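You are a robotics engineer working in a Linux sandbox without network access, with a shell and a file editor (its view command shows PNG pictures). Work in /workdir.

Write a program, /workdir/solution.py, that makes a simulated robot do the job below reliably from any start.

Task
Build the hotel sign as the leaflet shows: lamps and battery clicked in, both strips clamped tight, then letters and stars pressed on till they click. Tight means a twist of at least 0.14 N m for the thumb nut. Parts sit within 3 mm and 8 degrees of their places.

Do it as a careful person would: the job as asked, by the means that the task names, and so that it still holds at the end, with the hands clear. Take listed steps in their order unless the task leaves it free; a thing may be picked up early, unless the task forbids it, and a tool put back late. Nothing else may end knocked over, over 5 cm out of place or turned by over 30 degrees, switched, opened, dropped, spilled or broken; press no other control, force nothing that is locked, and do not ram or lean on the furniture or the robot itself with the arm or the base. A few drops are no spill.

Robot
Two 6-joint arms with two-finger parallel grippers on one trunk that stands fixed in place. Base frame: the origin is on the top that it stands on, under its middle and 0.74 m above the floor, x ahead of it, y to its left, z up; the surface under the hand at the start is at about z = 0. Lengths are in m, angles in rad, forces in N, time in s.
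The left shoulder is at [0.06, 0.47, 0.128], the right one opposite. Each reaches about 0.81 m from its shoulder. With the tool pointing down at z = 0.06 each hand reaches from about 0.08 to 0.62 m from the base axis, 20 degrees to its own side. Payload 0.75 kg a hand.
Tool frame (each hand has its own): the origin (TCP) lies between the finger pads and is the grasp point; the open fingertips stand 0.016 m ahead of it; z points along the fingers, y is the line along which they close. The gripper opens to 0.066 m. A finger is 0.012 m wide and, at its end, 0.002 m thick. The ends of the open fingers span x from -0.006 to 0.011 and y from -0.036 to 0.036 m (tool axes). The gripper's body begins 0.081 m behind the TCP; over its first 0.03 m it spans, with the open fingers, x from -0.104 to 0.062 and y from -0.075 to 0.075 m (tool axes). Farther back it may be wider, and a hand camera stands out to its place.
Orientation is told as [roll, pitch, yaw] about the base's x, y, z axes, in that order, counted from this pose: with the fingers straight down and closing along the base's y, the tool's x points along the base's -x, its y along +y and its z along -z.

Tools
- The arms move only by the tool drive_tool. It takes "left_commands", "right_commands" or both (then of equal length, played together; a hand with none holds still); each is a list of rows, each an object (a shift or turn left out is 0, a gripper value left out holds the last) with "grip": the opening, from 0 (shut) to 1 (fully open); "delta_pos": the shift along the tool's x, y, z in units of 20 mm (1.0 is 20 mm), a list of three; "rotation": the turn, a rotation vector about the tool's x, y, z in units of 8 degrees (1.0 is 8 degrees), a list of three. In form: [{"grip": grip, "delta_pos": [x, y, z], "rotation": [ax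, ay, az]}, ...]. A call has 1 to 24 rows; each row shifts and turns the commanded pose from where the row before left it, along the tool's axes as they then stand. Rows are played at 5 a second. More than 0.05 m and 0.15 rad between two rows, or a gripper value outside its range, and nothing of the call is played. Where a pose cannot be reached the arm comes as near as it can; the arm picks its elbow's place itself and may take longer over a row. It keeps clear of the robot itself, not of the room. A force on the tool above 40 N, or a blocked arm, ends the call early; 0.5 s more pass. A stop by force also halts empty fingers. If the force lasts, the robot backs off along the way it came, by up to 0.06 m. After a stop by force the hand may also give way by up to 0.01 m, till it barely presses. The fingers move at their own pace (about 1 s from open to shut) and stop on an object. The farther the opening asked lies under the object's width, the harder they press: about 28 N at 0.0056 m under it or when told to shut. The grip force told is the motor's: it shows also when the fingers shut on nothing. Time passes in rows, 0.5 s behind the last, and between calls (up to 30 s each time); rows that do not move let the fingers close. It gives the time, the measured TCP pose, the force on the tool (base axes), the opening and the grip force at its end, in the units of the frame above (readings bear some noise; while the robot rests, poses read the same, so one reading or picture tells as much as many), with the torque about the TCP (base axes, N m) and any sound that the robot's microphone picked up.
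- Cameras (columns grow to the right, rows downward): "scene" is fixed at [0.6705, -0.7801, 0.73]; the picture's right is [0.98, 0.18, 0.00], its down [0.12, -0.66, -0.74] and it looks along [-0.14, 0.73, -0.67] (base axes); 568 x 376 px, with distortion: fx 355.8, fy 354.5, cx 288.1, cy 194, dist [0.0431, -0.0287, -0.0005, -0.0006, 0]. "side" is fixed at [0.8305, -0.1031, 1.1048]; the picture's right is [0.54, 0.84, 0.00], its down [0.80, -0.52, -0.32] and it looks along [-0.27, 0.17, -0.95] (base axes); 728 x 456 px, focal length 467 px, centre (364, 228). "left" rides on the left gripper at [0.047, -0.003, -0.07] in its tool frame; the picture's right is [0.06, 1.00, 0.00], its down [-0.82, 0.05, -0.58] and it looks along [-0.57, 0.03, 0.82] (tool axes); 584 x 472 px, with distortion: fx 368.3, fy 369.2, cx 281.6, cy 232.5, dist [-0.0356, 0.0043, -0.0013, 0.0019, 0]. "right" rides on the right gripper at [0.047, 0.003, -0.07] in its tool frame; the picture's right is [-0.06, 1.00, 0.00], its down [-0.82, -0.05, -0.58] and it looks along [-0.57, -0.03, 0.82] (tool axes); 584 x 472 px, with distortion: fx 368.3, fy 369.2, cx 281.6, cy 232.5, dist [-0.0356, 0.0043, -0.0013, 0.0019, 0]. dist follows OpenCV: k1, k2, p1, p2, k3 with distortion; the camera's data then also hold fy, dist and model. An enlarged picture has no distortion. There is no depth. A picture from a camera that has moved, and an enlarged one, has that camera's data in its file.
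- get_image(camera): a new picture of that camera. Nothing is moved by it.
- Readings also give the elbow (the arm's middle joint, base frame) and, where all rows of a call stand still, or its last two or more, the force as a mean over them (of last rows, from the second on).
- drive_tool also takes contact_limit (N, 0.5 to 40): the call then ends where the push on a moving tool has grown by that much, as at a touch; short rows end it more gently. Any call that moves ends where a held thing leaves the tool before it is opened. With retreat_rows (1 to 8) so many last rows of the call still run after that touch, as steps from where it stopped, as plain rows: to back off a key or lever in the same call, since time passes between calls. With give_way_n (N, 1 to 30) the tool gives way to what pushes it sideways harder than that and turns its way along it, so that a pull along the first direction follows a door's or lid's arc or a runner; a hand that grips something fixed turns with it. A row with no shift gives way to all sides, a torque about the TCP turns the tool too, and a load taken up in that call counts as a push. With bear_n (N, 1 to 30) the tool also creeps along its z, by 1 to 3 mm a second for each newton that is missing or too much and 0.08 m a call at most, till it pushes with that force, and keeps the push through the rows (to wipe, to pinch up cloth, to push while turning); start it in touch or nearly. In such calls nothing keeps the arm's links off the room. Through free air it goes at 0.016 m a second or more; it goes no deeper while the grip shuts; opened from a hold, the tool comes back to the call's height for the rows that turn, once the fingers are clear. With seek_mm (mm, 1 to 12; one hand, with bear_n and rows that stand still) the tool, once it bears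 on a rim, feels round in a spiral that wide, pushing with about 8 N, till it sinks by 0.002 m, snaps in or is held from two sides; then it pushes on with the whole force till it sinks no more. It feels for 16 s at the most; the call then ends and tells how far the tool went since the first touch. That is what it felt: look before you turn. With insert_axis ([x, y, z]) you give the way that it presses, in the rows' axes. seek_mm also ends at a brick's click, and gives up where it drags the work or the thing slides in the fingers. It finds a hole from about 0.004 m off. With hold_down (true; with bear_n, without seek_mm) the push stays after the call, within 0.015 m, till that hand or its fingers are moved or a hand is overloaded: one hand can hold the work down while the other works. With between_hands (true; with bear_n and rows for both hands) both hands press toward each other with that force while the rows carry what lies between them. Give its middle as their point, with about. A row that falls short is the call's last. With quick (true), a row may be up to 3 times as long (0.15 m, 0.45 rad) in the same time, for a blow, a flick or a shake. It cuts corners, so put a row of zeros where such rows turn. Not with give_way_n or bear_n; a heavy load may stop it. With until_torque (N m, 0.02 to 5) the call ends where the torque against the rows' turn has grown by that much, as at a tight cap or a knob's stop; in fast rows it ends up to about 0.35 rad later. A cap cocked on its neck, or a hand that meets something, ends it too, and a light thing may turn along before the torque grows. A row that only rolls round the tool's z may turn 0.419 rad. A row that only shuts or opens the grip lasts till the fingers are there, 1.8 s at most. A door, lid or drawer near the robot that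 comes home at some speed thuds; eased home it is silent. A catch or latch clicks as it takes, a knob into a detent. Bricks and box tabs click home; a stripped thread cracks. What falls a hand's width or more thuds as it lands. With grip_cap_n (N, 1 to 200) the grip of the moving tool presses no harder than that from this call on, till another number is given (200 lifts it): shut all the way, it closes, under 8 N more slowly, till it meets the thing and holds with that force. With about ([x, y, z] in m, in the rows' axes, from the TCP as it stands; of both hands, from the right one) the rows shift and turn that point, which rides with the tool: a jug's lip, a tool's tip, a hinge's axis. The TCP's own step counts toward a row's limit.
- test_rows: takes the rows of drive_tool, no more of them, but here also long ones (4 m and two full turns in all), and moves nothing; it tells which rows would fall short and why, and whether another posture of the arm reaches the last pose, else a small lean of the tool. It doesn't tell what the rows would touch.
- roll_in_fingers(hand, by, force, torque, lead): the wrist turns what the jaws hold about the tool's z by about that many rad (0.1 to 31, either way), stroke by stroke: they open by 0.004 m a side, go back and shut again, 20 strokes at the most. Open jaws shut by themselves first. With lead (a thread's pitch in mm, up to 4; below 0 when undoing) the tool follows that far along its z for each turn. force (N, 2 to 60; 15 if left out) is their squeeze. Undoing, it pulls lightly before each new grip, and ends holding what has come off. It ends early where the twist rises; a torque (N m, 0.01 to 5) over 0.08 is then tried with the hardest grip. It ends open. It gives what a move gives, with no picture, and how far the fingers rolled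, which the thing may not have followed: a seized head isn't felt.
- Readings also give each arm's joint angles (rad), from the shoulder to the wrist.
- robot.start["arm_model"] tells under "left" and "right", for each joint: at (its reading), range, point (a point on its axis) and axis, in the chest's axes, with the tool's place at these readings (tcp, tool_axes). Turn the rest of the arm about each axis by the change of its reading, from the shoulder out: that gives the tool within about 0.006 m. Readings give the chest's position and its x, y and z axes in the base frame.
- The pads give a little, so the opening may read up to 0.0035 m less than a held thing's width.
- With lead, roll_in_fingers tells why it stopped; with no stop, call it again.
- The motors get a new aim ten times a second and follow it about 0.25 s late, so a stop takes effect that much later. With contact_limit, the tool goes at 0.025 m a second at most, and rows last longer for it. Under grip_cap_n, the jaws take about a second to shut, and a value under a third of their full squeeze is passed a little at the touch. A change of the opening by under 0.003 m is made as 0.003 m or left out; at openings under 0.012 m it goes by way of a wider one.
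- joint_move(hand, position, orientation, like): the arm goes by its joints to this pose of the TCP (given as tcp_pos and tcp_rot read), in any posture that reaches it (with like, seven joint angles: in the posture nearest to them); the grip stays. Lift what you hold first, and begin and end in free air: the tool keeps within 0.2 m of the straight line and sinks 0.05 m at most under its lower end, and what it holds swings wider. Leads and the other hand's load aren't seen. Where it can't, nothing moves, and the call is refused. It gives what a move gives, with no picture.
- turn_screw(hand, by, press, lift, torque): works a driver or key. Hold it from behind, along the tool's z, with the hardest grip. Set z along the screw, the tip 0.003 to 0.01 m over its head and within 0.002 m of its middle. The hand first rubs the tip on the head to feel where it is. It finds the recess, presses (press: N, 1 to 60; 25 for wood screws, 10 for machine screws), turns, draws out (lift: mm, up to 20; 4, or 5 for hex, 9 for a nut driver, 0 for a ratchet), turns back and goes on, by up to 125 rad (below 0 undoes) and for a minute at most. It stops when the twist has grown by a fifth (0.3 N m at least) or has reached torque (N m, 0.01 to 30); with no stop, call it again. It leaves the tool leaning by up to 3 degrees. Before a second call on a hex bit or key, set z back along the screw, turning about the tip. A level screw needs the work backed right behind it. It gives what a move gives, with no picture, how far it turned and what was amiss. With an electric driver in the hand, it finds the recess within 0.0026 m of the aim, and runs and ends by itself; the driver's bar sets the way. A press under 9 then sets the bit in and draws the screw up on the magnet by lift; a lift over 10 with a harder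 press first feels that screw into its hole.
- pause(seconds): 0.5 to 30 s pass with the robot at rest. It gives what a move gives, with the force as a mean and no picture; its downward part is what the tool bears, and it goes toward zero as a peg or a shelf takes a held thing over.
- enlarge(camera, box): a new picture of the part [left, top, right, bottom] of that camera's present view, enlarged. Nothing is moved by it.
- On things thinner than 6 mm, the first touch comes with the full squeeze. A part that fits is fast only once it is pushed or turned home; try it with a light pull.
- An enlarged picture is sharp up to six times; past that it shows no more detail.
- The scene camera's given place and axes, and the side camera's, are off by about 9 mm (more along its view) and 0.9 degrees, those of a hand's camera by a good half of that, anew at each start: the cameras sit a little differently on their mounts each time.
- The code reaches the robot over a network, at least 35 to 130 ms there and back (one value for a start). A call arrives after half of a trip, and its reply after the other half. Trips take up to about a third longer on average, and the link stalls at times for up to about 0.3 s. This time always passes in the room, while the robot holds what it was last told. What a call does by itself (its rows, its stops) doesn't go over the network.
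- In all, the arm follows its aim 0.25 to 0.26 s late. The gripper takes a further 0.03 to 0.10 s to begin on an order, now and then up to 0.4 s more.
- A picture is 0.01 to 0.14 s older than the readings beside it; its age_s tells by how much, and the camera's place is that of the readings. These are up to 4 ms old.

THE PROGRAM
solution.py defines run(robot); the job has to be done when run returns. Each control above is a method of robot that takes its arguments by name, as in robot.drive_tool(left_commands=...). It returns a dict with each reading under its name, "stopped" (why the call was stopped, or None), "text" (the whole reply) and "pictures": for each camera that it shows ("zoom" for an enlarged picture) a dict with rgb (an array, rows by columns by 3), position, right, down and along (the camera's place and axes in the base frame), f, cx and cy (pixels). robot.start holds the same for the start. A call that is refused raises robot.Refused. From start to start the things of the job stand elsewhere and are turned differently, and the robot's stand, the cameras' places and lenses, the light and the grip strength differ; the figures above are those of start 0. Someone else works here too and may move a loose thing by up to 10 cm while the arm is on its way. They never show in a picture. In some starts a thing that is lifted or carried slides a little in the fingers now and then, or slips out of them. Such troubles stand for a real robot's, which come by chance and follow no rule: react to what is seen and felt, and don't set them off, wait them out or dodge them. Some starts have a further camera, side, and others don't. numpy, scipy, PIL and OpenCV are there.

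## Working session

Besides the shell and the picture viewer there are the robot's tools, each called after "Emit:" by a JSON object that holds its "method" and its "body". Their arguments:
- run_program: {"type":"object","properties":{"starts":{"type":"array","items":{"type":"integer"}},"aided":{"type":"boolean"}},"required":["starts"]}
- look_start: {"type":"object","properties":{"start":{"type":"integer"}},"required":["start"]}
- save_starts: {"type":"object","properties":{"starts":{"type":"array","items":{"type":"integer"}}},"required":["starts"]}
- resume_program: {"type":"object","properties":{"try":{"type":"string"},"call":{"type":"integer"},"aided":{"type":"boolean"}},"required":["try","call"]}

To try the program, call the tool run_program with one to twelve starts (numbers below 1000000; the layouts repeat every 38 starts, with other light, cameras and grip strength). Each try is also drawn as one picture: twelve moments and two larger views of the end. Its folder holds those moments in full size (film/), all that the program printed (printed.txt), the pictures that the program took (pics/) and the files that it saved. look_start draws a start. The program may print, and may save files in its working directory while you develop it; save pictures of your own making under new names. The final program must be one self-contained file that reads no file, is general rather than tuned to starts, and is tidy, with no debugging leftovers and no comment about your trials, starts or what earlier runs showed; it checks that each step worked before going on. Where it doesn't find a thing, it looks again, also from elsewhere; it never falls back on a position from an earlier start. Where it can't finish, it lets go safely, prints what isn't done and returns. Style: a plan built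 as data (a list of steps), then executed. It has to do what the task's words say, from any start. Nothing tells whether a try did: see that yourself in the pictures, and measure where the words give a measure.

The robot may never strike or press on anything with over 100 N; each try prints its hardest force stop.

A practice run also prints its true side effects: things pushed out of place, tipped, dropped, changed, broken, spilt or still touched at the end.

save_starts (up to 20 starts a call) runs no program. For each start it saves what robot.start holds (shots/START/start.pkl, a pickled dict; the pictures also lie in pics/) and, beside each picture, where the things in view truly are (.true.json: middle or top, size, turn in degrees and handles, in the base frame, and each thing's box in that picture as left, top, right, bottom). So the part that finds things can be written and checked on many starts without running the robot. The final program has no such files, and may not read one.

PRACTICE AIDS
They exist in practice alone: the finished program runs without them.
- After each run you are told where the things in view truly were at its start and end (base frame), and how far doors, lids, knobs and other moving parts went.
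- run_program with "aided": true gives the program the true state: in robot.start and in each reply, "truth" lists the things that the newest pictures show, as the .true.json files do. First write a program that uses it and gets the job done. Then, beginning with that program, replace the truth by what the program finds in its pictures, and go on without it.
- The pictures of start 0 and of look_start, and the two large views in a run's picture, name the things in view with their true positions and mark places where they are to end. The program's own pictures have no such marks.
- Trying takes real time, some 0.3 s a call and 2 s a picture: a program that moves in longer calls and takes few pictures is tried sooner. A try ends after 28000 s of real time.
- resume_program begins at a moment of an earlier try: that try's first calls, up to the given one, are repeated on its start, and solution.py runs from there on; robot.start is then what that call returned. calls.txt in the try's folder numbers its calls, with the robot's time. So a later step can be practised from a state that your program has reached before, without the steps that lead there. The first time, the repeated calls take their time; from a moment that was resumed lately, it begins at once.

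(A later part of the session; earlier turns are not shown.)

```bash
cd /workdir && cat src/i_build.py src/j_run.py
```

```text
# ---------------------------------------------------------------- handling the parts

# How far above its seat a part first meets its pegs (mm), and how far below that it is surely on them.
ENTRY = {"lamp": (8, 4), "battery": (8, 4), "letter strip": (13, 7), "star strip": (13, 7), "bar": (20, 7),
         "nut": (12, 6), "star": (7, 4), **dict.fromkeys(OUTLINES, (7, 4))}
FEELING = np.array([(0, 0), (0, 0), (0.8, 0), (-0.8, 0), (0, 0.8), (0, -0.8)]) * MM
PAD = frame(p=UP * 3.5 * MM - TIP)
STILL = spread((0.5, 0.3, 0.5), (0.5, 1, 0.5))
SLID = spread((3, 1.2, 3), (2, 7, 2.5))
NEAR = spread((1.5, 1.5, 1.5), (0.5, 0.5, 0.6))
LIGHT_GRIP, FULL_GRIP, TIGHT = 7, 200, 0.26


class Builder(Planner):
    """The skills. Each checks its result and raises Trouble if that isn't as it should be."""

    def __init__(self, robot):
        super().__init__(robot)
        self.scene = np.zeros(3)

    # seeing from near by

    def see_thing(self, hand, thing):
        fit = self.world.settle(hand.look(), thing.kind, thing.pose, spread((4, 4, 2.5), (0.5, 0.5, 2)))
        if fit.support < 0.55 or fit.share < 0.2:
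            self.world.things.remove(thing)
            raise Trouble(f"the {thing.kind} isn't where it was")
        before, thing.pose = thing.pose, fit.pose
        return offset(before, fit.pose)

    def check_load(self, hand):
        if hand.width < hand.held - 3 * MM:
            raise Trouble(f"the {hand.load.kind} has slipped out of the fingers")

    def see_load(self, hand, doubt=STILL):
        """Find how the part lies in the fingers; gives the picture with that part blanked out."""
        self.check_load(hand)
        view, load = hand.look(), hand.load
        fit = view.track(load.shape, hand.pose @ hand.hold, carry(doubt, PAD @ hand.hold))
        if fit.support < max(0.55, hand.support - 0.1):
            slid = view.track(load.shape, hand.pose @ hand.hold, carry(doubt + 2 * SLID, PAD @ hand.hold), 5)
            fit = slid if slid.support > fit.support + 0.08 else fit
        if fit.support < 0.4:
            raise Trouble(f"the {load.kind} can't be made out in the fingers")
        hand.hold, hand.support, load.pose = inv(hand.pose) @ fit.pose, fit.support, fit.pose
        view.hide(load.hull(view))
        return view

    def see_seat(self, hand, view, kind, seat, anew=False):
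        """The frame of a seat, from the case and, for what goes on a strip, from that strip."""
        case = self.see_case(hand, view, NEAR * (4 if anew else 1), anew=anew)
        if case is None:
            raise Trouble("the case can't be made out")
        base = "star strip" if kind == "star" else "letter strip" if kind in OUTLINES else None
        if base:
            for other, place in self.world.built:
                if place[2, 3] > (RIM + 2) * MM:
                    view.hide(Thing(other, case @ place).hull(view))
            place = dict(self.world.built)[base]
            fit = view.fit(SHAPES[base], case @ place, spread((0.7, 0.7, 0.3), (0.1, 0.1, 0.2)), (4, 3, 2))
            case = fit.pose @ flat(0, -np.sign(place[1, 3]) * ROW * MM, -RIM * MM)
        return case @ seat

    def sight(self, hand, seat, anew=False):
        return self.see_seat(hand, self.see_load(hand), hand.load.kind, seat, anew)

    # taking and putting down

    def come_down(self, hand, T, opening):
        if hand.glide(T, grip=opening, step=0.015)["stopped"]:
            raise Trouble("the fingers met something on their way down")
        miss = apply(T, TIP) - hand.tip
        if norm(miss) > 1.3 * MM:
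            hand.inch(hand.tip, miss)

    def pick(self, thing, seat):
        """Take a thing in the way that suits its seat best, and give the hand that has it."""
        self.scene = thing.middle
        for _ in range(4):
            hand, T, opening = self.route(thing, seat)
            if not hand:
                raise OutOfReach(f"no way is seen to bring the {thing.kind} to its place")
            grip = inv(thing.pose) @ T
            self.travel(hand, above(T, CLEAR))
            hand.spread()
            change = self.see_thing(hand, thing)
            if norm(change[:3]) < 8 * MM and norm(change[3:]) < 6 * DEG:
                break
        hand.glide(above(thing.pose @ grip, 0.028))
        T, before = thing.pose @ grip, thing.middle
        change = self.see_thing(hand, thing)
        if norm(change[:3]) > 12 * MM or norm(change[3:]) > 30 * DEG:
            raise Trouble(f"the {thing.kind} lies otherwise than it seemed to")
        T = thing.pose @ grip if norm(change[3:]) < 5 * DEG else shifted(T, thing.middle - before)
        if opening < hand.width - 0.01:
            hand.grip(opening)
        self.come_down(hand, T, opening)
        hand.load, hand.hold, hand.support = thing, inv(hand.pose) @ thing.pose, 0.0
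        hand.grip(0, grip_cap_n=FULL_GRIP)
        hand.held = max(hand.width, 8 * MM)
        self.check_load(hand)
        self.rise(hand, 0.11 if thing.kind in RAILED[:2] else CLEAR)
        askew = not np.isfinite(firmness(thing.kind, grip[None])[0])
        self.see_load(hand, SLID + askew * spread(1, (8, 4, 15)))
        return hand

    def let_go(self, hand):
        """Open the fingers as far as there is room for, and draw the hand back."""
        thing, hand.load = hand.load, None
        openings = np.minimum(hand.width + np.array([16, 12, 8, 5]) * MM, OPEN)
        over, _ = self.world.relief(thing).gaps(hand, np.tile(above(hand.pose, 2 * MM), (4, 1, 1)), openings)
        hand.grip(openings[np.argmax(np.r_[over[1][:3] >= 0, True])])
        if thing:
            thing.pose = hand.pose @ hand.hold
        self.rise(hand)

    def put(self, hand, pose):
        thing, T = hand.load, pose @ inv(hand.hold)
        self.travel(hand, above(T, CLEAR))
        self.check_load(hand)
        self.scene = pose[:3, 3]
        hand.glide(above(T, 0.03), above(T, 0.01))
        hand.glide(above(T, -MM), step=0.004)
        self.let_go(hand)
        thing.pose = level(thing.pose, self.world.floor(thing.kind, level(thing.pose)))

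    def fetch(self, kind, seat):
        """Get a part of this kind into a hand that can set it in; gives that hand and the seat as
        turned to suit it. On the way the part may be put down and taken anew."""
        if not self.world.of(kind):
            self.hunt(kind, self.home(kind), 40)
        if not self.world.of(kind):
            raise Trouble(f"no {kind} is to be found")
        thing = min(self.world.of(kind), key=lambda t: (t.misses, self.effort(self.nearer(t.middle), t.middle)))
        thing.misses += 1
        for _ in range(4):
            hand = self.pick(thing, self.case.pose @ seat)
            _, _, pose, turn = self.onward(hand, thing, inv(hand.hold)[None], np.array([hand.width]), np.zeros(1),
                                           self.case.pose @ seat, 1.0)
            if turn is not None:
                return hand, seat @ turn
            if pose is None:
                raise Trouble(f"the {kind} lies badly in the fingers")
            self.put(hand, pose)
        raise OutOfReach(f"the {kind} doesn't get into a hand that reaches its place")

    # setting in

    def heights(self, thing, target):
        """How far the lowest and the highest corner of a part's underside are over its seat."""
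        x, y = every(*np.array([thing.shape.low, thing.shape.high]).T * 0.7)
        z = apply(inv(target) @ thing.pose, stack(x, y, 0.0))[:, 2]
        return z.min(), z.max()

    def aim(self, hand, seat, target, height, aside):
        """Bring the part square over its seat, its lowest corner at this height."""
        thing = hand.load
        for _ in range(5):
            thing.pose = hand.pose @ hand.hold
            miss = apply(target, np.r_[aside, 0]) - thing.pose[:3, 3]
            miss[2] = height - self.heights(thing, target)[0]
            turn = -yaw_of(inv(target) @ thing.pose) * (thing.kind != "nut")
            if norm(miss[:2]) + abs(turn) * norm(thing.shape.high) * 0.7 < 0.8 * MM and abs(miss[2]) < 2.5 * MM:
                break
            hand.inch(thing.pose[:3, 3], miss, turn)
            target = self.sight(hand, seat)
        return target, miss, turn

    def lower(self, hand, seat, target, height):
        """Lower the part straight toward this height over its seat; gives the seat's frame as seen then."""
        thing = hand.load
        thing.pose = hand.pose @ hand.hold
        miss = target[:3, 3] - thing.pose[:3, 3]
        hand.inch(thing.pose[:3, 3], np.r_[miss[:2], height - self.heights(thing, target)[1]])
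        return self.sight(hand, seat)

    def enter(self, hand, seat, finish):
        """Thread the held part onto its pegs, then let finish bring it home; try again where either fails."""
        thing = hand.load
        top, depth = np.array(ENTRY[thing.kind]) * MM
        self.travel(hand, above(self.case.pose @ seat @ inv(hand.hold), CLEAR))
        self.scene = apply(self.case.pose, seat[:3, 3])
        target = self.sight(hand, seat, anew=True)
        for attempt, aside in enumerate(FEELING):
            if attempt == 0 or tilt_of(inv(target) @ thing.pose) > 3 * DEG or np.ptp(self.heights(thing, target)) > 4 * MM:
                for height in (top + 0.02, top + 0.006):
                    if not np.isfinite(firmness(thing.kind, inv(hand.hold)[None])[0]):
                        raise Trouble(f"the {thing.kind} has slid in the fingers")
                    T = above(target @ inv(hand.hold), height)
                    if not np.isfinite(hand.strain(T)):
                        raise Trouble(f"the place of the {thing.kind} is no longer within reach")
                    hand.glide(T, step=0.015)
                    target = self.sight(hand, seat)
            target, _, _ = self.aim(hand, seat, target, top + 0.0035, aside)
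            target = self.lower(hand, seat, shifted(target, target[:3, :2] @ aside), top - depth)
            if finish(hand, seat, target):
                return
            target = self.lower(hand, seat, self.sight(hand, seat), top + 0.005)
        raise Trouble(f"the {thing.kind} doesn't go on")

    def press_home(self, hand, seat, target):
        thing, extra = hand.load, np.zeros(3)
        for force in (13, 20, 26, 32, 37, 44):
            if "snap" not in hand.heard and not hand.reply["stopped"]:
                hand.bear(hand.tip, UP * force + extra)
                extra += 0.6 * (UP * force - hand.force)
        hand.bear(hand.tip, UP * 4)
        return "snap" in hand.heard and self.heights(thing, self.sight(hand, seat))[1] < 4 * MM

    def sink(self, hand, seat, target):
        thing = hand.load
        if self.heights(thing, target)[1] > (ENTRY[thing.kind][0] - 3) * MM:
            return False
        if thing.kind != "nut":
            hand.glide(above(target @ inv(hand.hold), MM), step=0.005)
        return True

    def keep(self, thing, seat):
        self.world.things.remove(thing)
        self.expected[thing.kind] -= 1
        self.world.build(self.world.built + [(thing.kind, seat)])

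    # the steps

    def click(self, kind, seat):
        hand, seat = self.fetch(kind, seat)
        thing, hand.heard = hand.load, ""
        self.enter(hand, seat, self.press_home)
        self.let_go(hand)
        self.keep(thing, seat)

    def lay(self, kind, seat):
        hand, seat = self.fetch(kind, seat)
        thing = hand.load
        self.enter(hand, seat, self.sink)
        self.let_go(hand)
        hand.spread()
        view, loose = hand.look(), spread((1, 1, 3), (1, 1, 0.5))
        fit = view.track(thing.shape, self.case.pose @ above(seat, 5 * MM * (kind == "nut")), NEAR + loose)
        thing.pose = fit.pose
        view.hide(thing.hull(view))
        camera, target = view.camera, self.see_seat(hand, view, kind, seat)
        thing.pose = view.camera @ inv(camera) @ fit.pose
        off = inv(target) @ thing.pose
        if fit.support < 0.5 or norm(off[:2, 3]) > 2.5 * MM or self.heights(thing, target)[1] > (9 if kind == "nut" else 2.5) * MM:
            raise Trouble(f"the {kind} hasn't come down on its seat")
        self.keep(thing, seat @ (flat(0, 0, off[2, 3]) if kind == "nut" else level(off, 0)))

    def over_nut(self, hand, seat, q):
        """Set the open fingers round a nut, the tool's axis on the stud; gives the nut's height over its seat."""
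        view, (_, last) = hand.look(), self.world.built[-1]
        nut = Thing("nut", self.case.pose @ last)
        fit = view.track(nut.shape, nut.pose, NEAR + spread((0.5, 0.5, 1.5), 0))
        nut.pose = fit.pose
        view.hide(nut.hull(view))
        camera, target = view.camera, self.see_seat(hand, view, "nut", seat)
        height = (inv(target) @ view.camera @ inv(camera) @ fit.pose)[2, 3]
        self.world.build(self.world.built[:-1] + [("nut", above(seat, height))])
        return target, height

    def tighten(self, kind, seat):
        relief = self.world.relief()
        hand = min(self.hands, key=lambda h: self.spindle(h, self.case.pose @ seat, relief)[1])
        q, cost = self.spindle(hand, self.case.pose @ seat, relief)
        if not np.isfinite(cost):
            raise OutOfReach("no hand can turn the nut where it is")
        self.scene = apply(self.case.pose, seat[:3, 3])
        first, last = q[[0, -1], 5] - hand.error[5]
        self.travel(hand, above(hand.fk(q[0]), 0.06))
        hand.spread()
        turned = hand.fk(q[0])[:3, :3]
        for height in (0.025, 0):
            target, _ = self.over_nut(hand, seat, q)
            hand.glide(frame(turned, target[:3, 3] + UP * (TIP[2] + 4 * MM + height)), grip=32 * MM, step=0.015)
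        down = False
        for _ in range(16):
            for _ in range(3):
                target, height = self.over_nut(hand, seat, q)
                point = apply(hand.pose, UP * TIP[2])
                miss = target[:3, 3] + UP * 4 * MM - point
                if norm(miss * (1, 1, 0.5)) < 1.0 * MM:
                    break
                hand.inch(point, miss)
            if down and self.twist(hand, last):
                self.let_go(hand)
                self.world.build(self.world.built[:-1] + [("nut", seat)])
                return
            if not down:
                hand.grip(0, grip_cap_n=LIGHT_GRIP)
                hand.roll(last)
                down = hand.aim[5] - hand.q[5] > 0.01 or height < 0.8 * MM
            hand.roll(hand.q[5])
            hand.grip(32 * MM, grip_cap_n=FULL_GRIP)
            hand.roll(first)
        raise Trouble("the nut doesn't come tight")

    def twist(self, hand, last):
        """Turn the nut with the full grip till it is tight or the wrist is at its end."""
        hand.grip(0, grip_cap_n=FULL_GRIP)
        for _ in range(40):
            hand.roll(hand.q[5] + 1.3 * TIGHT / STIFFNESS[5])
            if (hand.aim[5] - hand.q[5]) * STIFFNESS[5] > TIGHT:
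                hand.roll(hand.q[5])
                return True
        return False

    def bring(self, jobs):
        """Slide the case to where the hands reach the places of these parts with ease."""
        for _ in range(5):
            path = self.case_path(jobs)
            hand, hold, width, count = self.case_grip(path) if path else (None,) * 4
            if not hand:
                return
            start, opening = self.case.pose, min(width + 12 * MM, OPEN)
            self.scene = start[:3, 3]
            self.travel(hand, above(start @ hold, CLEAR))
            hand.spread()
            case = self.see_seat(hand, hand.look(), "case", np.eye(4), anew=True)
            if norm(offset(start, case)[:2]) > 0.012 or abs(yaw_of(inv(start) @ case)) > 5 * DEG:
                continue
            hand.glide(above(case @ hold, 0.028), grip=opening)
            self.come_down(hand, self.see_seat(hand, hand.look(), "case", np.eye(4)) @ hold, opening)
            hold = inv(self.case.pose) @ hand.pose
            hand.grip(0, grip_cap_n=FULL_GRIP)
            if abs(hand.width - width) < 4 * MM:
                hand.glide(*(pose @ hold for pose in path[:count]), step=0.013)
                self.case.pose = level(hand.pose @ inv(hold), 0)
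            hand.grip(opening)
            self.rise(hand)
            self.look_at_case(hand)

    def look_at_case(self, hand):
        for slant in (25, 40, 10):
            for view in self.peek(hand, self.case.pose[:3, 3], 0.25, slant * DEG):
                if self.see_case(hand, view, spread((5, 5, 1), (0.3, 0.3, 5))) is not None:
                    return
        raise Trouble("the case can't be made out")

    def clear(self):
        for hand in self.hands:
            self.park(hand)

    # after trouble

    def set_aside(self, hand):
        """Put down what a hand holds, on a free spot if one is within reach, else where it is."""
        thing = hand.load
        if hand.width > hand.held - 3 * MM:
            self.rise(hand)
            _, _, pose, _ = self.onward(hand, thing, inv(hand.hold)[None], np.array([hand.width]), np.zeros(1), None)
            if pose is not None:
                return self.put(hand, pose)
            hand.glide(shifted(hand.pose, -UP * hand.tip[2]), step=0.004, contact_limit=12)
        else:
            self.scene = hand.tip
        self.let_go(hand)
        self.world.things.remove(thing)

    def recover(self):
        """Empty the hands and look again at the case and at the place where things went wrong."""
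        for hand in self.hands:
            if hand.load:
                self.set_aside(hand)
            elif hand.tip[2] < CLEAR - 0.01:
                self.let_go(hand)
        if not self.world.of("case"):
            return
        self.look_at_case(self.nearer(self.case.middle))
        hand = self.nearer(self.scene)
        for view in self.peek(hand, self.scene * (1, 1, 0), 0.28):
            self.world.check(view)
            self.find_all([view], anywhere=True)
        for kind in self.expected:
            if kind not in FURNITURE:
                self.hunt(kind, self.scene, 6)


# ---------------------------------------------------------------- the plan

Step = namedtuple("Step", "title skill arguments")


def make_plan():
    def places(kind, z, *xys):
        return [(kind, flat(x * MM, y * MM, z * MM)) for x, y in xys]

    lamps, battery = places("lamp", FLOOR, *LAMP_PLACES), places("battery", FLOOR, BATTERY_PLACE)
    strips = places("letter strip", RIM, (0, -ROW)) + places("star strip", RIM, (0, ROW))
    bars = places("bar", RIM + STRIP, (-END, 0), (END, 0))
    nuts = places("nut", RIM + STRIP + BAR, (-END, 0), (END, 0))
    letters = [job for letter, x in LETTER_X.items() for job in places(letter, RIM + STRIP, (x, -ROW))]
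    stars = places("star", RIM + STRIP, *((x, ROW) for x in STAR_X))
    return [
        Step("look round", Builder.survey, ()),
        Step("set the case within reach", Builder.bring, (lamps,)),
        *(Step("click in a lamp", Builder.click, job) for job in lamps),
        Step("set the case within reach", Builder.bring, (battery + strips + bars + nuts,)),
        *(Step("click in the battery", Builder.click, job) for job in battery),
        *(Step(f"lay on the {job[0]}", Builder.lay, job) for job in strips),
        *(Step("lay on a clamp bar", Builder.lay, job) for job in bars),
        *(step for job in nuts for step in (Step("put on a thumb nut", Builder.lay, job),
                                            Step("tighten that nut", Builder.tighten, job))),
        Step("set the case within reach", Builder.bring, (letters + stars,)),
        *(Step(f"press on the {job[0]}", Builder.click, job) for job in letters + stars),
        Step("take the hands away", Builder.clear, ()),
    ]


def perform(builder, step, tries=6):
    """Do a step, with a fresh look and a new try after each trouble; tells whether it got done."""
    trouble = None
    for _ in range(tries):
        try:
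            if trouble:
                builder.recover()
            if isinstance(trouble, OutOfReach):
                builder.bring([step.arguments] * 3)
            step.skill(builder, *step.arguments)
            return True
        except (Trouble, builder.robot.Refused) as error:
            trouble = error
            print(f"{step.title}: {error}")
    return False


def run(robot):
    builder, plan = Builder(robot), make_plan()
    for k, step in enumerate(plan):
        if not perform(builder, step):
            print("Not done:", "; ".join(s.title for s in plan[k:-1]))
            perform(builder, Step("let go", Builder.recover, ()), 2)
            perform(builder, plan[-1], 2)
            return
    print("The sign is built.")
```

```bash
cd /workdir && cat exp/dbg.py; cat mk.sh dev.py tmp/plan.py sl.sh mont.py; ls runs | tail -20
```

```text
import time, pickle, resource
_LOG=open('log.txt','w',buffering=1)
np.set_printoptions(precision=1,suppress=True,linewidth=220)
def log(*a): print(*a,file=_LOG)
def six(d): return np.r_[d[:3]/MM,d[3:]/DEG]
def p4(T): return np.r_[T[:3,3]/MM,yaw_of(T)/DEG,tilt_of(T)/DEG]
def ints(a): return np.round(a).astype(int)
def lean_of(T): return round(math.acos(np.clip(-T[2,2],-1,1))/DEG*(1 if T[2,0]>=0 else -1))
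_CALLS=[0]; _DEPTH=[0]
def _note(s,tag,r,q0):
    n=s.name
    extra=[(k,v) for k,v in r.items() if not k.startswith(('left','right','chest','time','text','stopped','pictures','truth','stops so'))]
    log('    ',n[0],tag,'#%d'%_CALLS[0],'t',r['time'],'tip',s.tip*1000,'dq',ints((s.q-q0)*1000),'lag',ints((s.aim-s.q)*1000),'F',s.force,'Mz',r[n+'_moment'][2],'w %.1f'%(s.width*1000),r[n+'_gripper_force'],r['stopped'] or '',extra or '')
def _wrap(name):
    f=getattr(Hand,name)
    def g(s,*a,**k):
        q0=s.q; _DEPTH[0]+=1
        try: r=f(s,*a,**k)
        finally: _DEPTH[0]-=1
        if not _DEPTH[0]: _note(s,name,s.reply,q0)
        return r
    setattr(Hand,name,g)
for _n in ('jump','play','glide','inch','bear','roll','grip'): _wrap(_n)
_N=[0]; _LAST=[]
def shot(v,items,tag,keep=False):
    im=np.clip(v.rgb,0,255).astype(np.uint8)[:,:,::-1].copy()
    free=v.free; v.free=getattr(v,'free0',free)
    _N[0]+=1
    pickle.dump(dict(png=cv2.imencode('.png',im)[1],f=v.f,c=v.c,free=cv2.imencode('.png',v.free)[1],camera=v.camera,poses=[T for _,T in items],built=_B[0].world.built if _B else []),open(f'v{_N[0]:03d}_{tag}.pkl','wb'))
    for shape,T in items:
        _,uv,n,col,w,J=v.edges(shape,T)
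        if not len(uv): continue
        gap,clear=v.match(uv,n,col,2)
        for p,g,c in zip(uv,gap,clear):
            x,y=p.round().astype(int)
            cv2.rectangle(im,(x,y),(x,y),(0,255,0) if abs(g)<1 and c>0.4 else (255,0,255),-1)
    v.free=free
    cv2.imwrite(f'v{_N[0]:03d}_{tag}.jpg',im,[1,90]); return 'v%03d'%_N[0]
def dump(sc,name='world.pkl'):
    pickle.dump(dict(things=[(t.kind,t.pose,t.shape is TRAY) for t in sc.world.things],state=sc.calibration.state),open(name,'wb'))
def after(cls,name):
    def deco(h):
        f=getattr(cls,name)
        def g(s,*a,**k):
            try: r=f(s,*a,**k)
            except Trouble as e:
                if not hasattr(e,'seen'):
                    e.seen=1; log('!!! TROUBLE in',name,e,shot(_LAST[0],[(t.shape,t.pose) for t in _B[0].world.things],'trouble') if _LAST else '')
                raise
            h(s,r,*a,**k); return r
        setattr(cls,name,g)
    return deco
_B=[]; _FIT=[]
@after(Hand,'look')
def _(s,v): _LAST[:]=[v]; v.free0=v.free.copy()
@after(View,'track')
def _(s,f,*a,**k): _FIT[:]=[f]
@after(World,'settle')
def _(s,f,*a,**k): _FIT[:]=[f]
@after(World,'find')
def _(s,out,views,wanted,*a,**k):
    if any(n>0 for n in wanted.values()): log('  find',{k:n for k,n in wanted.items() if n>0},' | '.join('%s %.2f/%.2f %s'%(o.kind,o.fit.support,o.fit.share,ints(p4(o.pose))) for o in out))
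@after(Scout,'find_all')
def _(s,r,views,**k): log('  shots',*[shot(v,[(t.shape,t.pose) for t in s.world.things],'survey') for v in views])
_CS=['']
@after(Scout,'see_case')
def _(s,T,h,v,*a,**k):
    _CS[0]='case %.2f %s'%(_FIT[0].support,None if T is None else p4(T))
    if T is None or not h.load and k.get('anew',True): log('  ',_CS[0],'err',h.error/DEG,shot(v,[(s.case.shape,s.case.pose if T is None else T)],'case'))
@after(Scout,'survey')
def _(s,r): dump(s)
@after(Planner,'route')
def _(s,r,thing,seat): log('  route',thing.kind,ints(p4(thing.pose)),r[0] and (r[0].name,'lean',lean_of(r[1]),'open',round(r[2]*1000),'tip',ints(apply(inv(thing.pose)@r[1],TIP)*1000).tolist(),'elbow %.2f'%r[0].ik(r[1])[2]))
@after(Planner,'onward')
def _(s,r,hand,thing,holds,*a):
    if len(holds)==1: log('  onward %.1f'%r[0],r[2] is not None and (ints(p4(r[2])).tolist(),'SEAT' if r[3] is not None else 'REST','lean',lean_of(r[2]@holds[0]),'elbow %.2f'%hand.ik(r[2]@holds[0])[2]),'tip',apply(holds[0],TIP)*1000,'firm',firmness(thing.kind,holds))
@after(Planner,'case_grip')
def _(s,r,path): log('  DRAG',ints(p4(s.case.pose)),'->',ints(p4(path[-1])),r[0] and (r[0].name,ints(apply(r[1],TIP)*1000).tolist(),lean_of(r[1]),r[3],len(path)))
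@after(Builder,'see_thing')
def _(s,r,hand,thing): log('  thing %.2f'%_FIT[0].support,p4(thing.pose),'change',six(r),shot(_LAST[0],[(thing.shape,thing.pose)],'thing'))
@after(Builder,'see_load')
def _(s,v,hand,doubt=None):
    if doubt is not None: log('  load %.2f'%hand.support,'K',hand.hold[:3,3]*1000,shot(v,[(hand.load.shape,hand.load.pose)],'load'))
@after(Builder,'sight')
def _(s,T,hand,seat,anew=False):
    P=hand.pose@hand.hold
    log('  sight %.2f rel'%hand.support,six(offset(T,P)),'K',hand.hold[:3,3]*1000,_CS[0],shot(_LAST[0],[(hand.load.shape,P),(s.case.shape,T@inv(seat))],'sight'))
@after(Builder,'over_nut')
def _(s,r,hand,*a): log('  nut height %.1f'%(r[1]*1000),'miss',(r[0][:3,3]+UP*4*MM-apply(hand.pose,UP*TIP[2]))*1000,_CS[0],shot(_LAST[0],[(s.case.shape,r[0]@inv(a[0]))],'nut'))
@after(Builder,'keep')
def _(s,r,thing,seat): log('  KEPT',thing.kind,p4(seat),shot(_LAST[0],[(s.case.shape,s.case.pose)],'kept'))
for _n in ('pick','put','fetch','enter','click','lay','tighten','bring','recover'): after(Builder,_n)(lambda *a,**k:None)
class _Counted:
    def __init__(s,r): s.r=r; s.start=r.start; s.Refused=r.Refused
    def __getattr__(s,n):
        f=getattr(s.r,n)
        def g(*a,**k):
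            try: out=f(*a,**k)
            except s.Refused as e: log('!!! REFUSED',n,e); raise
            _CALLS[0]+=1; return out
        return g
def _save(b,k):
    r=b.robot; rel=b.world.reliefs; b.world.reliefs={}; b.robot=None
    for h in b.hands: h.robot=None
    st=dict(things=[(t.kind,t.pose,t.shape is TRAY,t.misses) for t in b.world.things],built=b.world.built,expected=b.expected,cal=(b.calibration.state,b.calibration.doubt,[b.calibration.last[h] for h in b.hands]),
        hands=[{k:v for k,v in h.__dict__.items() if k not in('reply','error')} for h in b.hands],step=k,calls=_CALLS[0])
    pickle.dump(st,open(f'step{k:02d}.pkl','wb')); b.robot=r; b.world.reliefs=rel
    for h in b.hands: h.robot=r
def _restore(robot,f):
    st=pickle.load(open(f,'rb')); b=Builder.__new__(Builder); b.robot=robot; b.world=World(); b.scene=np.zeros(3); b.expected=st['expected']
    for k,T,tr,m in st['things']:
        t=Thing(k,T); t.misses=m; b.world.things.append(t)
        if tr: t.shape=TRAY
    b.world.build(st['built']); hs=[]
    for d in st['hands']:
        h=Hand.__new__(Hand); h.__dict__.update(d); h.robot=robot; h.reply=dict(stopped=None); hs.append(h)
    b.hands=b.left,b.right=tuple(hs); c=b.calibration=Calibration(b.hands); c.state[:]=st['cal'][0]; c.doubt=st['cal'][1]; c.known=True; c.last=dict(zip(hs,st['cal'][2]))
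    _CALLS[0]=st['calls']; return b,st['step']
RESUME=None; STOP=99; TRIES=3
def run(robot):
    robot=_Counted(robot); plan=make_plan()
    b,k0=_restore(robot,RESUME) if RESUME else (Builder(robot),0)
    _B[:]=[b]
    for k,step in list(enumerate(plan))[k0:STOP]:
        if k: _save(b,k)
        log('STEP',k,step.title,'call',_CALLS[0],'t',max(h.reply.get('time',0) for h in b.hands),'cpu %.0f MB %.0f'%(time.process_time(),resource.getrusage(resource.RUSAGE_SELF).ru_maxrss/1024))
        if not perform(b,step,TRIES): print('FAILED at',k,step.title); log('FAILED'); return
    log('DONE'); print('DONE')
#!/bin/bash
cd /workdir; cat src/[a-m]_*.py exp/dbg.py "$@" > solution.py; python3 -m py_compile solution.py
import pickle, glob, sys, time, json
_ns=globals()
for _f in sorted(glob.glob('/workdir/src/[a-m]_*.py')): exec(compile(open(_f).read(),_f,'exec'),_ns)
from mont import mont
def draw(v,items,scale=2,crop=None):
    im=cv2.resize(np.clip(v.rgb,0,255).astype(np.uint8)[:,:,::-1],None,fx=scale,fy=scale,interpolation=cv2.INTER_CUBIC)
    m=cv2.resize(v.free,None,fx=scale,fy=scale,interpolation=cv2.INTER_NEAREST)
    cs,_=cv2.findContours(m,cv2.RETR_LIST,cv2.CHAIN_APPROX_SIMPLE); cv2.drawContours(im,cs,-1,(255,120,0),1)
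    for shape,T in items:
        _,uv,n,col,w,J=v.edges(shape,T)
        if not len(uv): continue
        gap,clear=v.match(uv,n,col,2)
        for p,g,c in zip(uv,gap,clear):
            x,y=((p+0.5)*scale-0.5).round().astype(int)
            cv2.rectangle(im,(x,y),(x+(scale>1),y+(scale>1)),(0,255,0) if abs(g)<1 and c>0.4 else (255,0,255),-1)
    if crop is not None:
        x,y,r=[int(k*scale) for k in crop]; im=cv2.copyMakeBorder(im,r,r,r,r,0); x=np.clip(x,0,im.shape[1]-2*r); y=np.clip(y,0,im.shape[0]-2*r); im=im[y:y+2*r,x:x+2*r].copy()
    return im
def rectify(v,T,z,xr,yr,res,grid=10):
    xs=np.arange(xr[0],xr[1],res); ys=np.arange(yr[1],yr[0],-res); X,Y=np.meshgrid(xs,ys)
    uv=v.pixels(np.stack([X,Y,0*X+z],-1)*MM,T).astype(np.float32)
    im=np.clip(cv2.remap(v.rgb,uv,None,cv2.INTER_CUBIC),0,255).astype(np.uint8)[:,:,::-1].copy()
    if grid:
      for x in np.arange(np.ceil(xr[0]/grid)*grid,xr[1],grid):
        for y in np.arange(np.ceil(yr[0]/grid)*grid,yr[1],grid):
            cv2.drawMarker(im,(int(round((x-xr[0])/res)),int(round((yr[1]-y)/res))),(0,200,0) if abs(x)>1e-6 and abs(y)>1e-6 else (255,0,255),cv2.MARKER_CROSS,5,1)
    return im
def pk(f): return pickle.load(open(f,'rb'))
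np.set_printoptions(precision=2,suppress=True,linewidth=160)
def six(d): return np.r_[d[:3]/MM,d[3:]/DEG]
def loadv(f):
    d=pk(f); v=View.__new__(View); v.rgb=(cv2.imdecode(d['png'],1)[:,:,::-1]+0.5 if 'png' in d else d['rgb']).astype(np.float32); v.f,v.c,v.free,v.camera=d['f'],d['c'],cv2.imdecode(d['free'],0) if 'png' in d else d['free'],d['camera']; v.built=d.get('built'); v.size=np.array(v.rgb.shape[1::-1]); v.plans={}; return v,d['poses']
class FakeRobot:
    def __init__(s,n): s.start=pk(f'/workdir/shots/{n}/start.pkl')
from dev import *
import resource
def load(run):
    n=int(run.split('start')[1])%38; b=Builder(FakeRobot(n)); d=pk(f'runs/{run}/world.pkl')
    for k,T,tr in d['things']:
        b.world.things.append(Thing(k,T))
        if tr: b.world.things[-1].shape=TRAY
    b.calibration.state[:]=d['state']; return b
def p3(T): return np.round(np.r_[T[:2,3]*1000,yaw_of(T)/DEG]).astype(int).tolist()
def lean(T): return round(math.acos(np.clip(-T[2,2],-1,1))/DEG*(1 if T[2,0]>=0 else -1))
def dry(b):
    out=[]
    for st in make_plan()[1:-1]:
        t=time.process_time()
        if st.skill is Builder.bring:
            msg=f'BRING {p3(b.case.pose)}'
            for _ in range(5):
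                path=b.case_path(*st.arguments)
                if not path: break
                hand,hold,width,n=b.case_grip(path)
                if not hand: msg+=f' NOGRIP to {p3(path[-1])}'; break
                b.case.pose=path[n-1]; msg+=f' -{hand.name[0]} w{width*1000:.0f} x{apply(hold,TIP)[0]*1000:.0f} l{lean(hold)} {n}/{len(path)}-> {p3(b.case.pose)}'
            out.append('\n  '+msg+' (%.0fs)\n   '%(time.process_time()-t))
        elif st.skill is Builder.tighten:
            c=[b.spindle(h,b.case.pose@st.arguments[1],b.world.relief()) for h in b.hands]; k=int(np.argmin([x[1] for x in c])); out.append('spin %s%d/%.1f;'%('lr'[k],len(c[k][0]),c[k][1]))
        else:
            kind,seat=st.arguments
            if not b.world.of(kind): out.append(f'no {kind};'); continue
            th=min(b.world.of(kind),key=lambda t:b.effort(b.nearer(t.middle),t.middle)); msg=kind.replace(' strip','S')
            for _ in range(4):
                hand,T,op=b.route(th,b.case.pose@seat)
                if not hand: msg+=' NOWAY'; break
                hold=inv(th.pose)@T; w=holds_of(GRIPS[kind])[1]; w=np.array([op-0.015])
                c,_,pose,turn=b.onward(hand,th,hold[None],np.array([min(holds_of(GRIPS[kind])[1],key=lambda x:abs(x+0.012-op))]),np.zeros(1),b.case.pose@seat,1.0)
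                msg+=f' {hand.name[0]}{lean(T)}'
                if pose is None: msg+=' STUCK'; break
                if turn is not None: msg+='=%.1f/e%.2f'%(c,hand.ik(pose@hold)[2]); break
                th.pose=level(pose,b.world.floor(kind,pose)); msg+='>'
            b.keep(th,seat); out.append(msg+(' (%.0fs)'%(time.process_time()-t) if time.process_time()-t>6 else '')+';')
    return ' '.join(out)
if __name__=='__main__':
    for run in sys.argv[1:]:
        t=time.process_time(); print(run,dry(load(run)),'\n  cpu %.0f MB %.0f'%(time.process_time()-t,resource.getrusage(resource.RUSAGE_SELF).ru_maxrss/1024),flush=True)
#!/bin/bash
grep -v "shot" "$1" | sed 's/ w 0.*\(\[(.*\)$/ \1/; s/ case \[.*//; s/ sd \[.*//; s/  */ /g; s/\[ /[/g; s/ \]/]/g' | cut -c1-${2:-200}
import sys, cv2, numpy as np
def mont(files, cols, out, scale=1.0, labels=None):
    ims=[cv2.imread(f) if isinstance(f,str) else f for f in files]
    h=max(i.shape[0] for i in ims); w=max(i.shape[1] for i in ims)
    rows=(len(ims)+cols-1)//cols
    M=np.zeros((rows*h,cols*w,3),np.uint8)
    for k,i in enumerate(ims):
        y,x=(k//cols)*h,(k%cols)*w
        M[y:y+i.shape[0],x:x+i.shape[1]]=i
        lab=labels[k] if labels else (files[k][-28:] if isinstance(files[k],str) else str(k))
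        cv2.putText(M,lab,(x+3,y+14),cv2.FONT_HERSHEY_SIMPLEX,0.45,(0,255,255),1)
    if scale!=1: M=cv2.resize(M,None,fx=scale,fy=scale,interpolation=cv2.INTER_AREA if scale<1 else cv2.INTER_CUBIC)
    cv2.imwrite(out,M)
if __name__=='__main__':
    mont(sys.argv[4:],int(sys.argv[2]),sys.argv[1],float(sys.argv[3]))
016_start35
016_start36
016_start8
017_start30
017_start8
018_start0
018_start1
018_start12
018_start15
018_start19
018_start2
018_start22
018_start24
018_start27
018_start3
018_start31
018_start9
019_start27
019_start3
019_start37
```

```bash
cd /workdir && grep -n "STEP\|!!!" runs/019_start3/log.txt; awk '/STEP 4/,0' runs/019_start3/log.txt | cut -c1-230 | head -70
```

```text
1:STEP 0 look round call 0 t 0.0 cpu 1 MB 114
39:STEP 1 set the case within reach call 38 t 45.0 cpu 18 MB 205
53:STEP 2 click in a lamp call 51 t 69.7 cpu 24 MB 205
92:STEP 3 click in a lamp call 86 t 106.6 cpu 27 MB 205
134:STEP 4 click in a lamp call 123 t 140.3 cpu 29 MB 205
154:!!! TROUBLE in enter the lamp has slid in the fingers v055
168:!!! TROUBLE in see_thing the lamp isn't where it was v058
178:!!! TROUBLE in pick no way is seen to bring the lamp to its place v062
STEP 4 click in a lamp call 123 t 140.3 cpu 29 MB 205
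  route lamp [455 148   5 174   0] ('left', 'lean', 0, 'open', 33, 'tip', [0, 0, 4], 'elbow 1.11')
     l jump #124 t 141.8 tip [454.7 147.4  73.8] dq [ 225 -166  274  -99  -32  494] lag [  4 -47   3  -6  -3   3] F [ 9.6 -8.3 -0.4] Mz -0.01 w 25.2 0.0  
     l grip #125 t 143.0 tip [454.5 148.3  73.8] dq [ 2 -3  5 -2 -2  2] lag [  2 -44  -2  -4  -1   1] F [ 9.2 -8.3  0.3] Mz -0.01 w 66.0 0.2  
  thing 0.87 [459.7 164.2   1.4 178.9   8.7] change [ -2.5 -16.3  -3.6  -0.1  -9.    5.1] v049
  route lamp [460 164   1 179   9] ('left', 'lean', 9, 'open', 57, 'tip', [0, 0, 7], 'elbow 0.93')
     l jump #127 t 145.3 tip [466.3 163.5  89. ] dq [   68   112  -241   -77   234 -1582] lag [  5  -6 -12  -8   2  -4] F [-12.1   8.2  -1.8] Mz -0.01 w 66.0 0.0  
  thing 0.98 [462.3 164.    6.4 177.9   0.7] change [-1.9  0.1  5.3 -0.3  8.5 -0.9] v050
  route lamp [462 164   6 178   1] ('left', 'lean', 1, 'open', 57, 'tip', [0, 0, 4], 'elbow 1.08')
     l jump #129 t 146.6 tip [462.8 163.9  74.7] dq [ -35  -89  199   75 -199  -28] lag [ -3 -48   5   3  -5  -3] F [11.3 -9.   0.6] Mz 0.01 w 66.0 0.2  
  thing 0.98 [462.3 163.7   5.7 177.8   0.8] change [-0.1  0.3 -0.7 -0.1  0.3 -0.1] v051
     l glide #131 t 148.0 tip [463.2 164.8  34.2] dq [  -1   24   96    7 -134   -3] lag [ -5 -12  13   2 -13  -5] F [ 1.5 -1.2  3.4] Mz -0.01 w 66.0 0.1  
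  thing 0.97 [462.6 163.5   7.  177.7   1.3] change [-0.2  0.2  1.3 -0.5 -0.1 -0.1] v052
     l glide #133 t 149.2 tip [462.2 163.9   9.9] dq [ -4  26  39   4 -68  -9] lag [-4 -5  1  6 -4  0] F [ 2.  -0.7  3.2] Mz 0.0 w 57.0 0.0  
     l grip #134 t 150.9 tip [461.4 164.4   7.5] dq [-3  2  5  7 -4 -3] lag [-1 -7 -4 -1  0  3] F [-1.7  1.7  4. ] Mz -0.03 w 41.2 29.1  
     l glide #135 t 152.4 tip [460.7 164.   72. ] dq [  -2  -61 -115    0  185    1] lag [ -2 -51 -10  -3   1   5] F [-0.3  0.8 -5.6] Mz 0.02 w 41.2 29.5  
  load 0.88 K [ 2.9  0.  16.8] v053
  onward 0.2 ([353, 26, 6, 8, 0], 'SEAT', 'lean', 0, 'elbow 0.95') tip [ 0.  -1.1  1.3] firm [0.2]
     l jump #137 t 156.0 tip [354.1  26.2  90.5] dq [ -314    44  -140   -23    54 -3632] lag [ -3  -3 -17   2   7  -9] F [-4.4  6.8 -0.5] Mz -0.03 w 41.2 28.3  
  sight 0.90 rel [-0.5 -0.5 82.4 -1.4 -0.4 -0.6] K [ 3.2  0.  16.5] case 0.69 [ 433.9    2.3   -0.1 -171.5    0.2] v054
!!! TROUBLE in enter the lamp has slid in the fingers v055
  onward 1.5 ([312, 368, 0, 0, 0], 'REST', 'lean', 0, 'elbow 2.16') tip [ 0.  -0.8  1. ] firm [inf]
     l jump #139 t 158.7 tip [313.5 365.   78.2] dq [ 604 -814 1206    5 -376  735] lag [  6 -23   1  -1  -2  13] F [ 6.5 -4.   0.2] Mz 0.04 w 41.2 28.7  
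     l glide #140 t 159.9 tip [311.5 367.9  12.2] dq [   8  135  120   -1 -255   16] lag [-1  7 -6 -2 -1  0] F [ 1.  -0.6  3.7] Mz -0.02 w 41.2 28.9  
     l glide #141 t 161.3 tip [311.7 367.3   0.9] dq [ -2  33  11   0 -42  -4] lag [-3  8 -4 -3 -2 -2] F [ 0.5  0.9 12.8] Mz 0.0 w 41.2 28.7  
     l grip #142 t 162.3 tip [312.1 367.1  -0.4] dq [ 0  5  0  0 -5  0] lag [-3  3 -4 -3  3 -2] F [ 0.8 -0.4  6.3] Mz 0.03 w 57.2 0.1  
     l glide #143 t 163.7 tip [310.4 366.1  79.9] dq [  -3 -202 -108   -4  286   -3] lag [  0 -20 -20   1  10   1] F [ 0.8  0.  -6.1] Mz -0.07 w 57.2 0.1  
     l jump #144 t 166.2 tip [380.2  47.  134.6] dq [ -545   876 -1438     4   581  1805] lag [ -3  -2 -20   1   7   7] F [-9.6 13.7 -4.9] Mz 0.0 w 57.2 0.0  
     l grip #145 t 167.2 tip [379.3  45.8 134.7] dq [-3  1 -2  1  0  3] lag [  0  -3 -18   0   7   4] F [-5.7  7.9 -2.1] Mz 0.04 w 66.0 0.0  
   case 0.83 [ 433.8    2.5   -0.  -171.5    0. ] err [ 0.  -0.1  0.7 -2.2 -2.4 -2.7] v056
     l jump #147 t 169.4 tip [319.1 355.9 173.5] dq [ 550 -537  818  -54  251   28] lag [  4 -34   4  -5   3   2] F [ 8.4 -3.   0.8] Mz 0.0 w 66.0 0.2  
  shots v057
  route lamp [432 335   4   3  26] ('left', 'lean', 18, 'open', 57, 'tip', [0, 0, 5], 'elbow 1.77')
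     l jump #149 t 171.8 tip [431.9 351.6  88.9] dq [  248    -4   236  -300  -789 -1470] lag [  2 -10   5  -5 -11  -8] F [ 3.4 -1.3  1.6] Mz -0.11 w 66.0 0.0  
!!! TROUBLE in see_thing the lamp isn't where it was v058
     l jump #151 t 174.1 tip [379.4  46.9 133.5] dq [ -795   543 -1054   351   540  1440] lag [ -2  -6 -16   2   3   7] F [-8.2 12.1 -4.9] Mz 0.03 w 66.0 0.1  
   case 0.83 [ 434.     2.9   -0.2 -171.5    0.1] err [ 0.  -0.1  0.7 -2.2 -2.4 -2.6] v059
     l jump #153 t 175.8 tip [429.8 323.9 167.8] dq [ 405 -195  326  279  330  726] lag [  4 -45   6   5   6   7] F [11.4 -6.3  0.8] Mz -0.06 w 66.0 0.0  
  find {'lamp': 1, 'H': 1} H 0.84/1.00 [531 207   2  93   0] | lamp 0.64/1.00 [434 339   0   4   0]
  shots v060
  route lamp [434 339   0   4   0] ('left', 'lean', 0, 'open', 33, 'tip', [0, 0, 4], 'elbow 1.65')
     l jump #155 t 178.5 tip [434.8 338.7  74.3] dq [ 177 -241  588 -263 -781 -981] lag [  3 -39   6  -6  -8  -2] F [ 9.4 -3.6 -0.2] Mz -0.03 w 66.0 0.0  
  thing 0.57 [436.6 337.1 -11.    3.2   0.3] change [  2.1  -2.3 -11.2  -0.3  -0.2  -0.4] v061
  route lamp [437 337 -11   3   0] None
!!! TROUBLE in pick no way is seen to bring the lamp to its place v062
FAILED
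```

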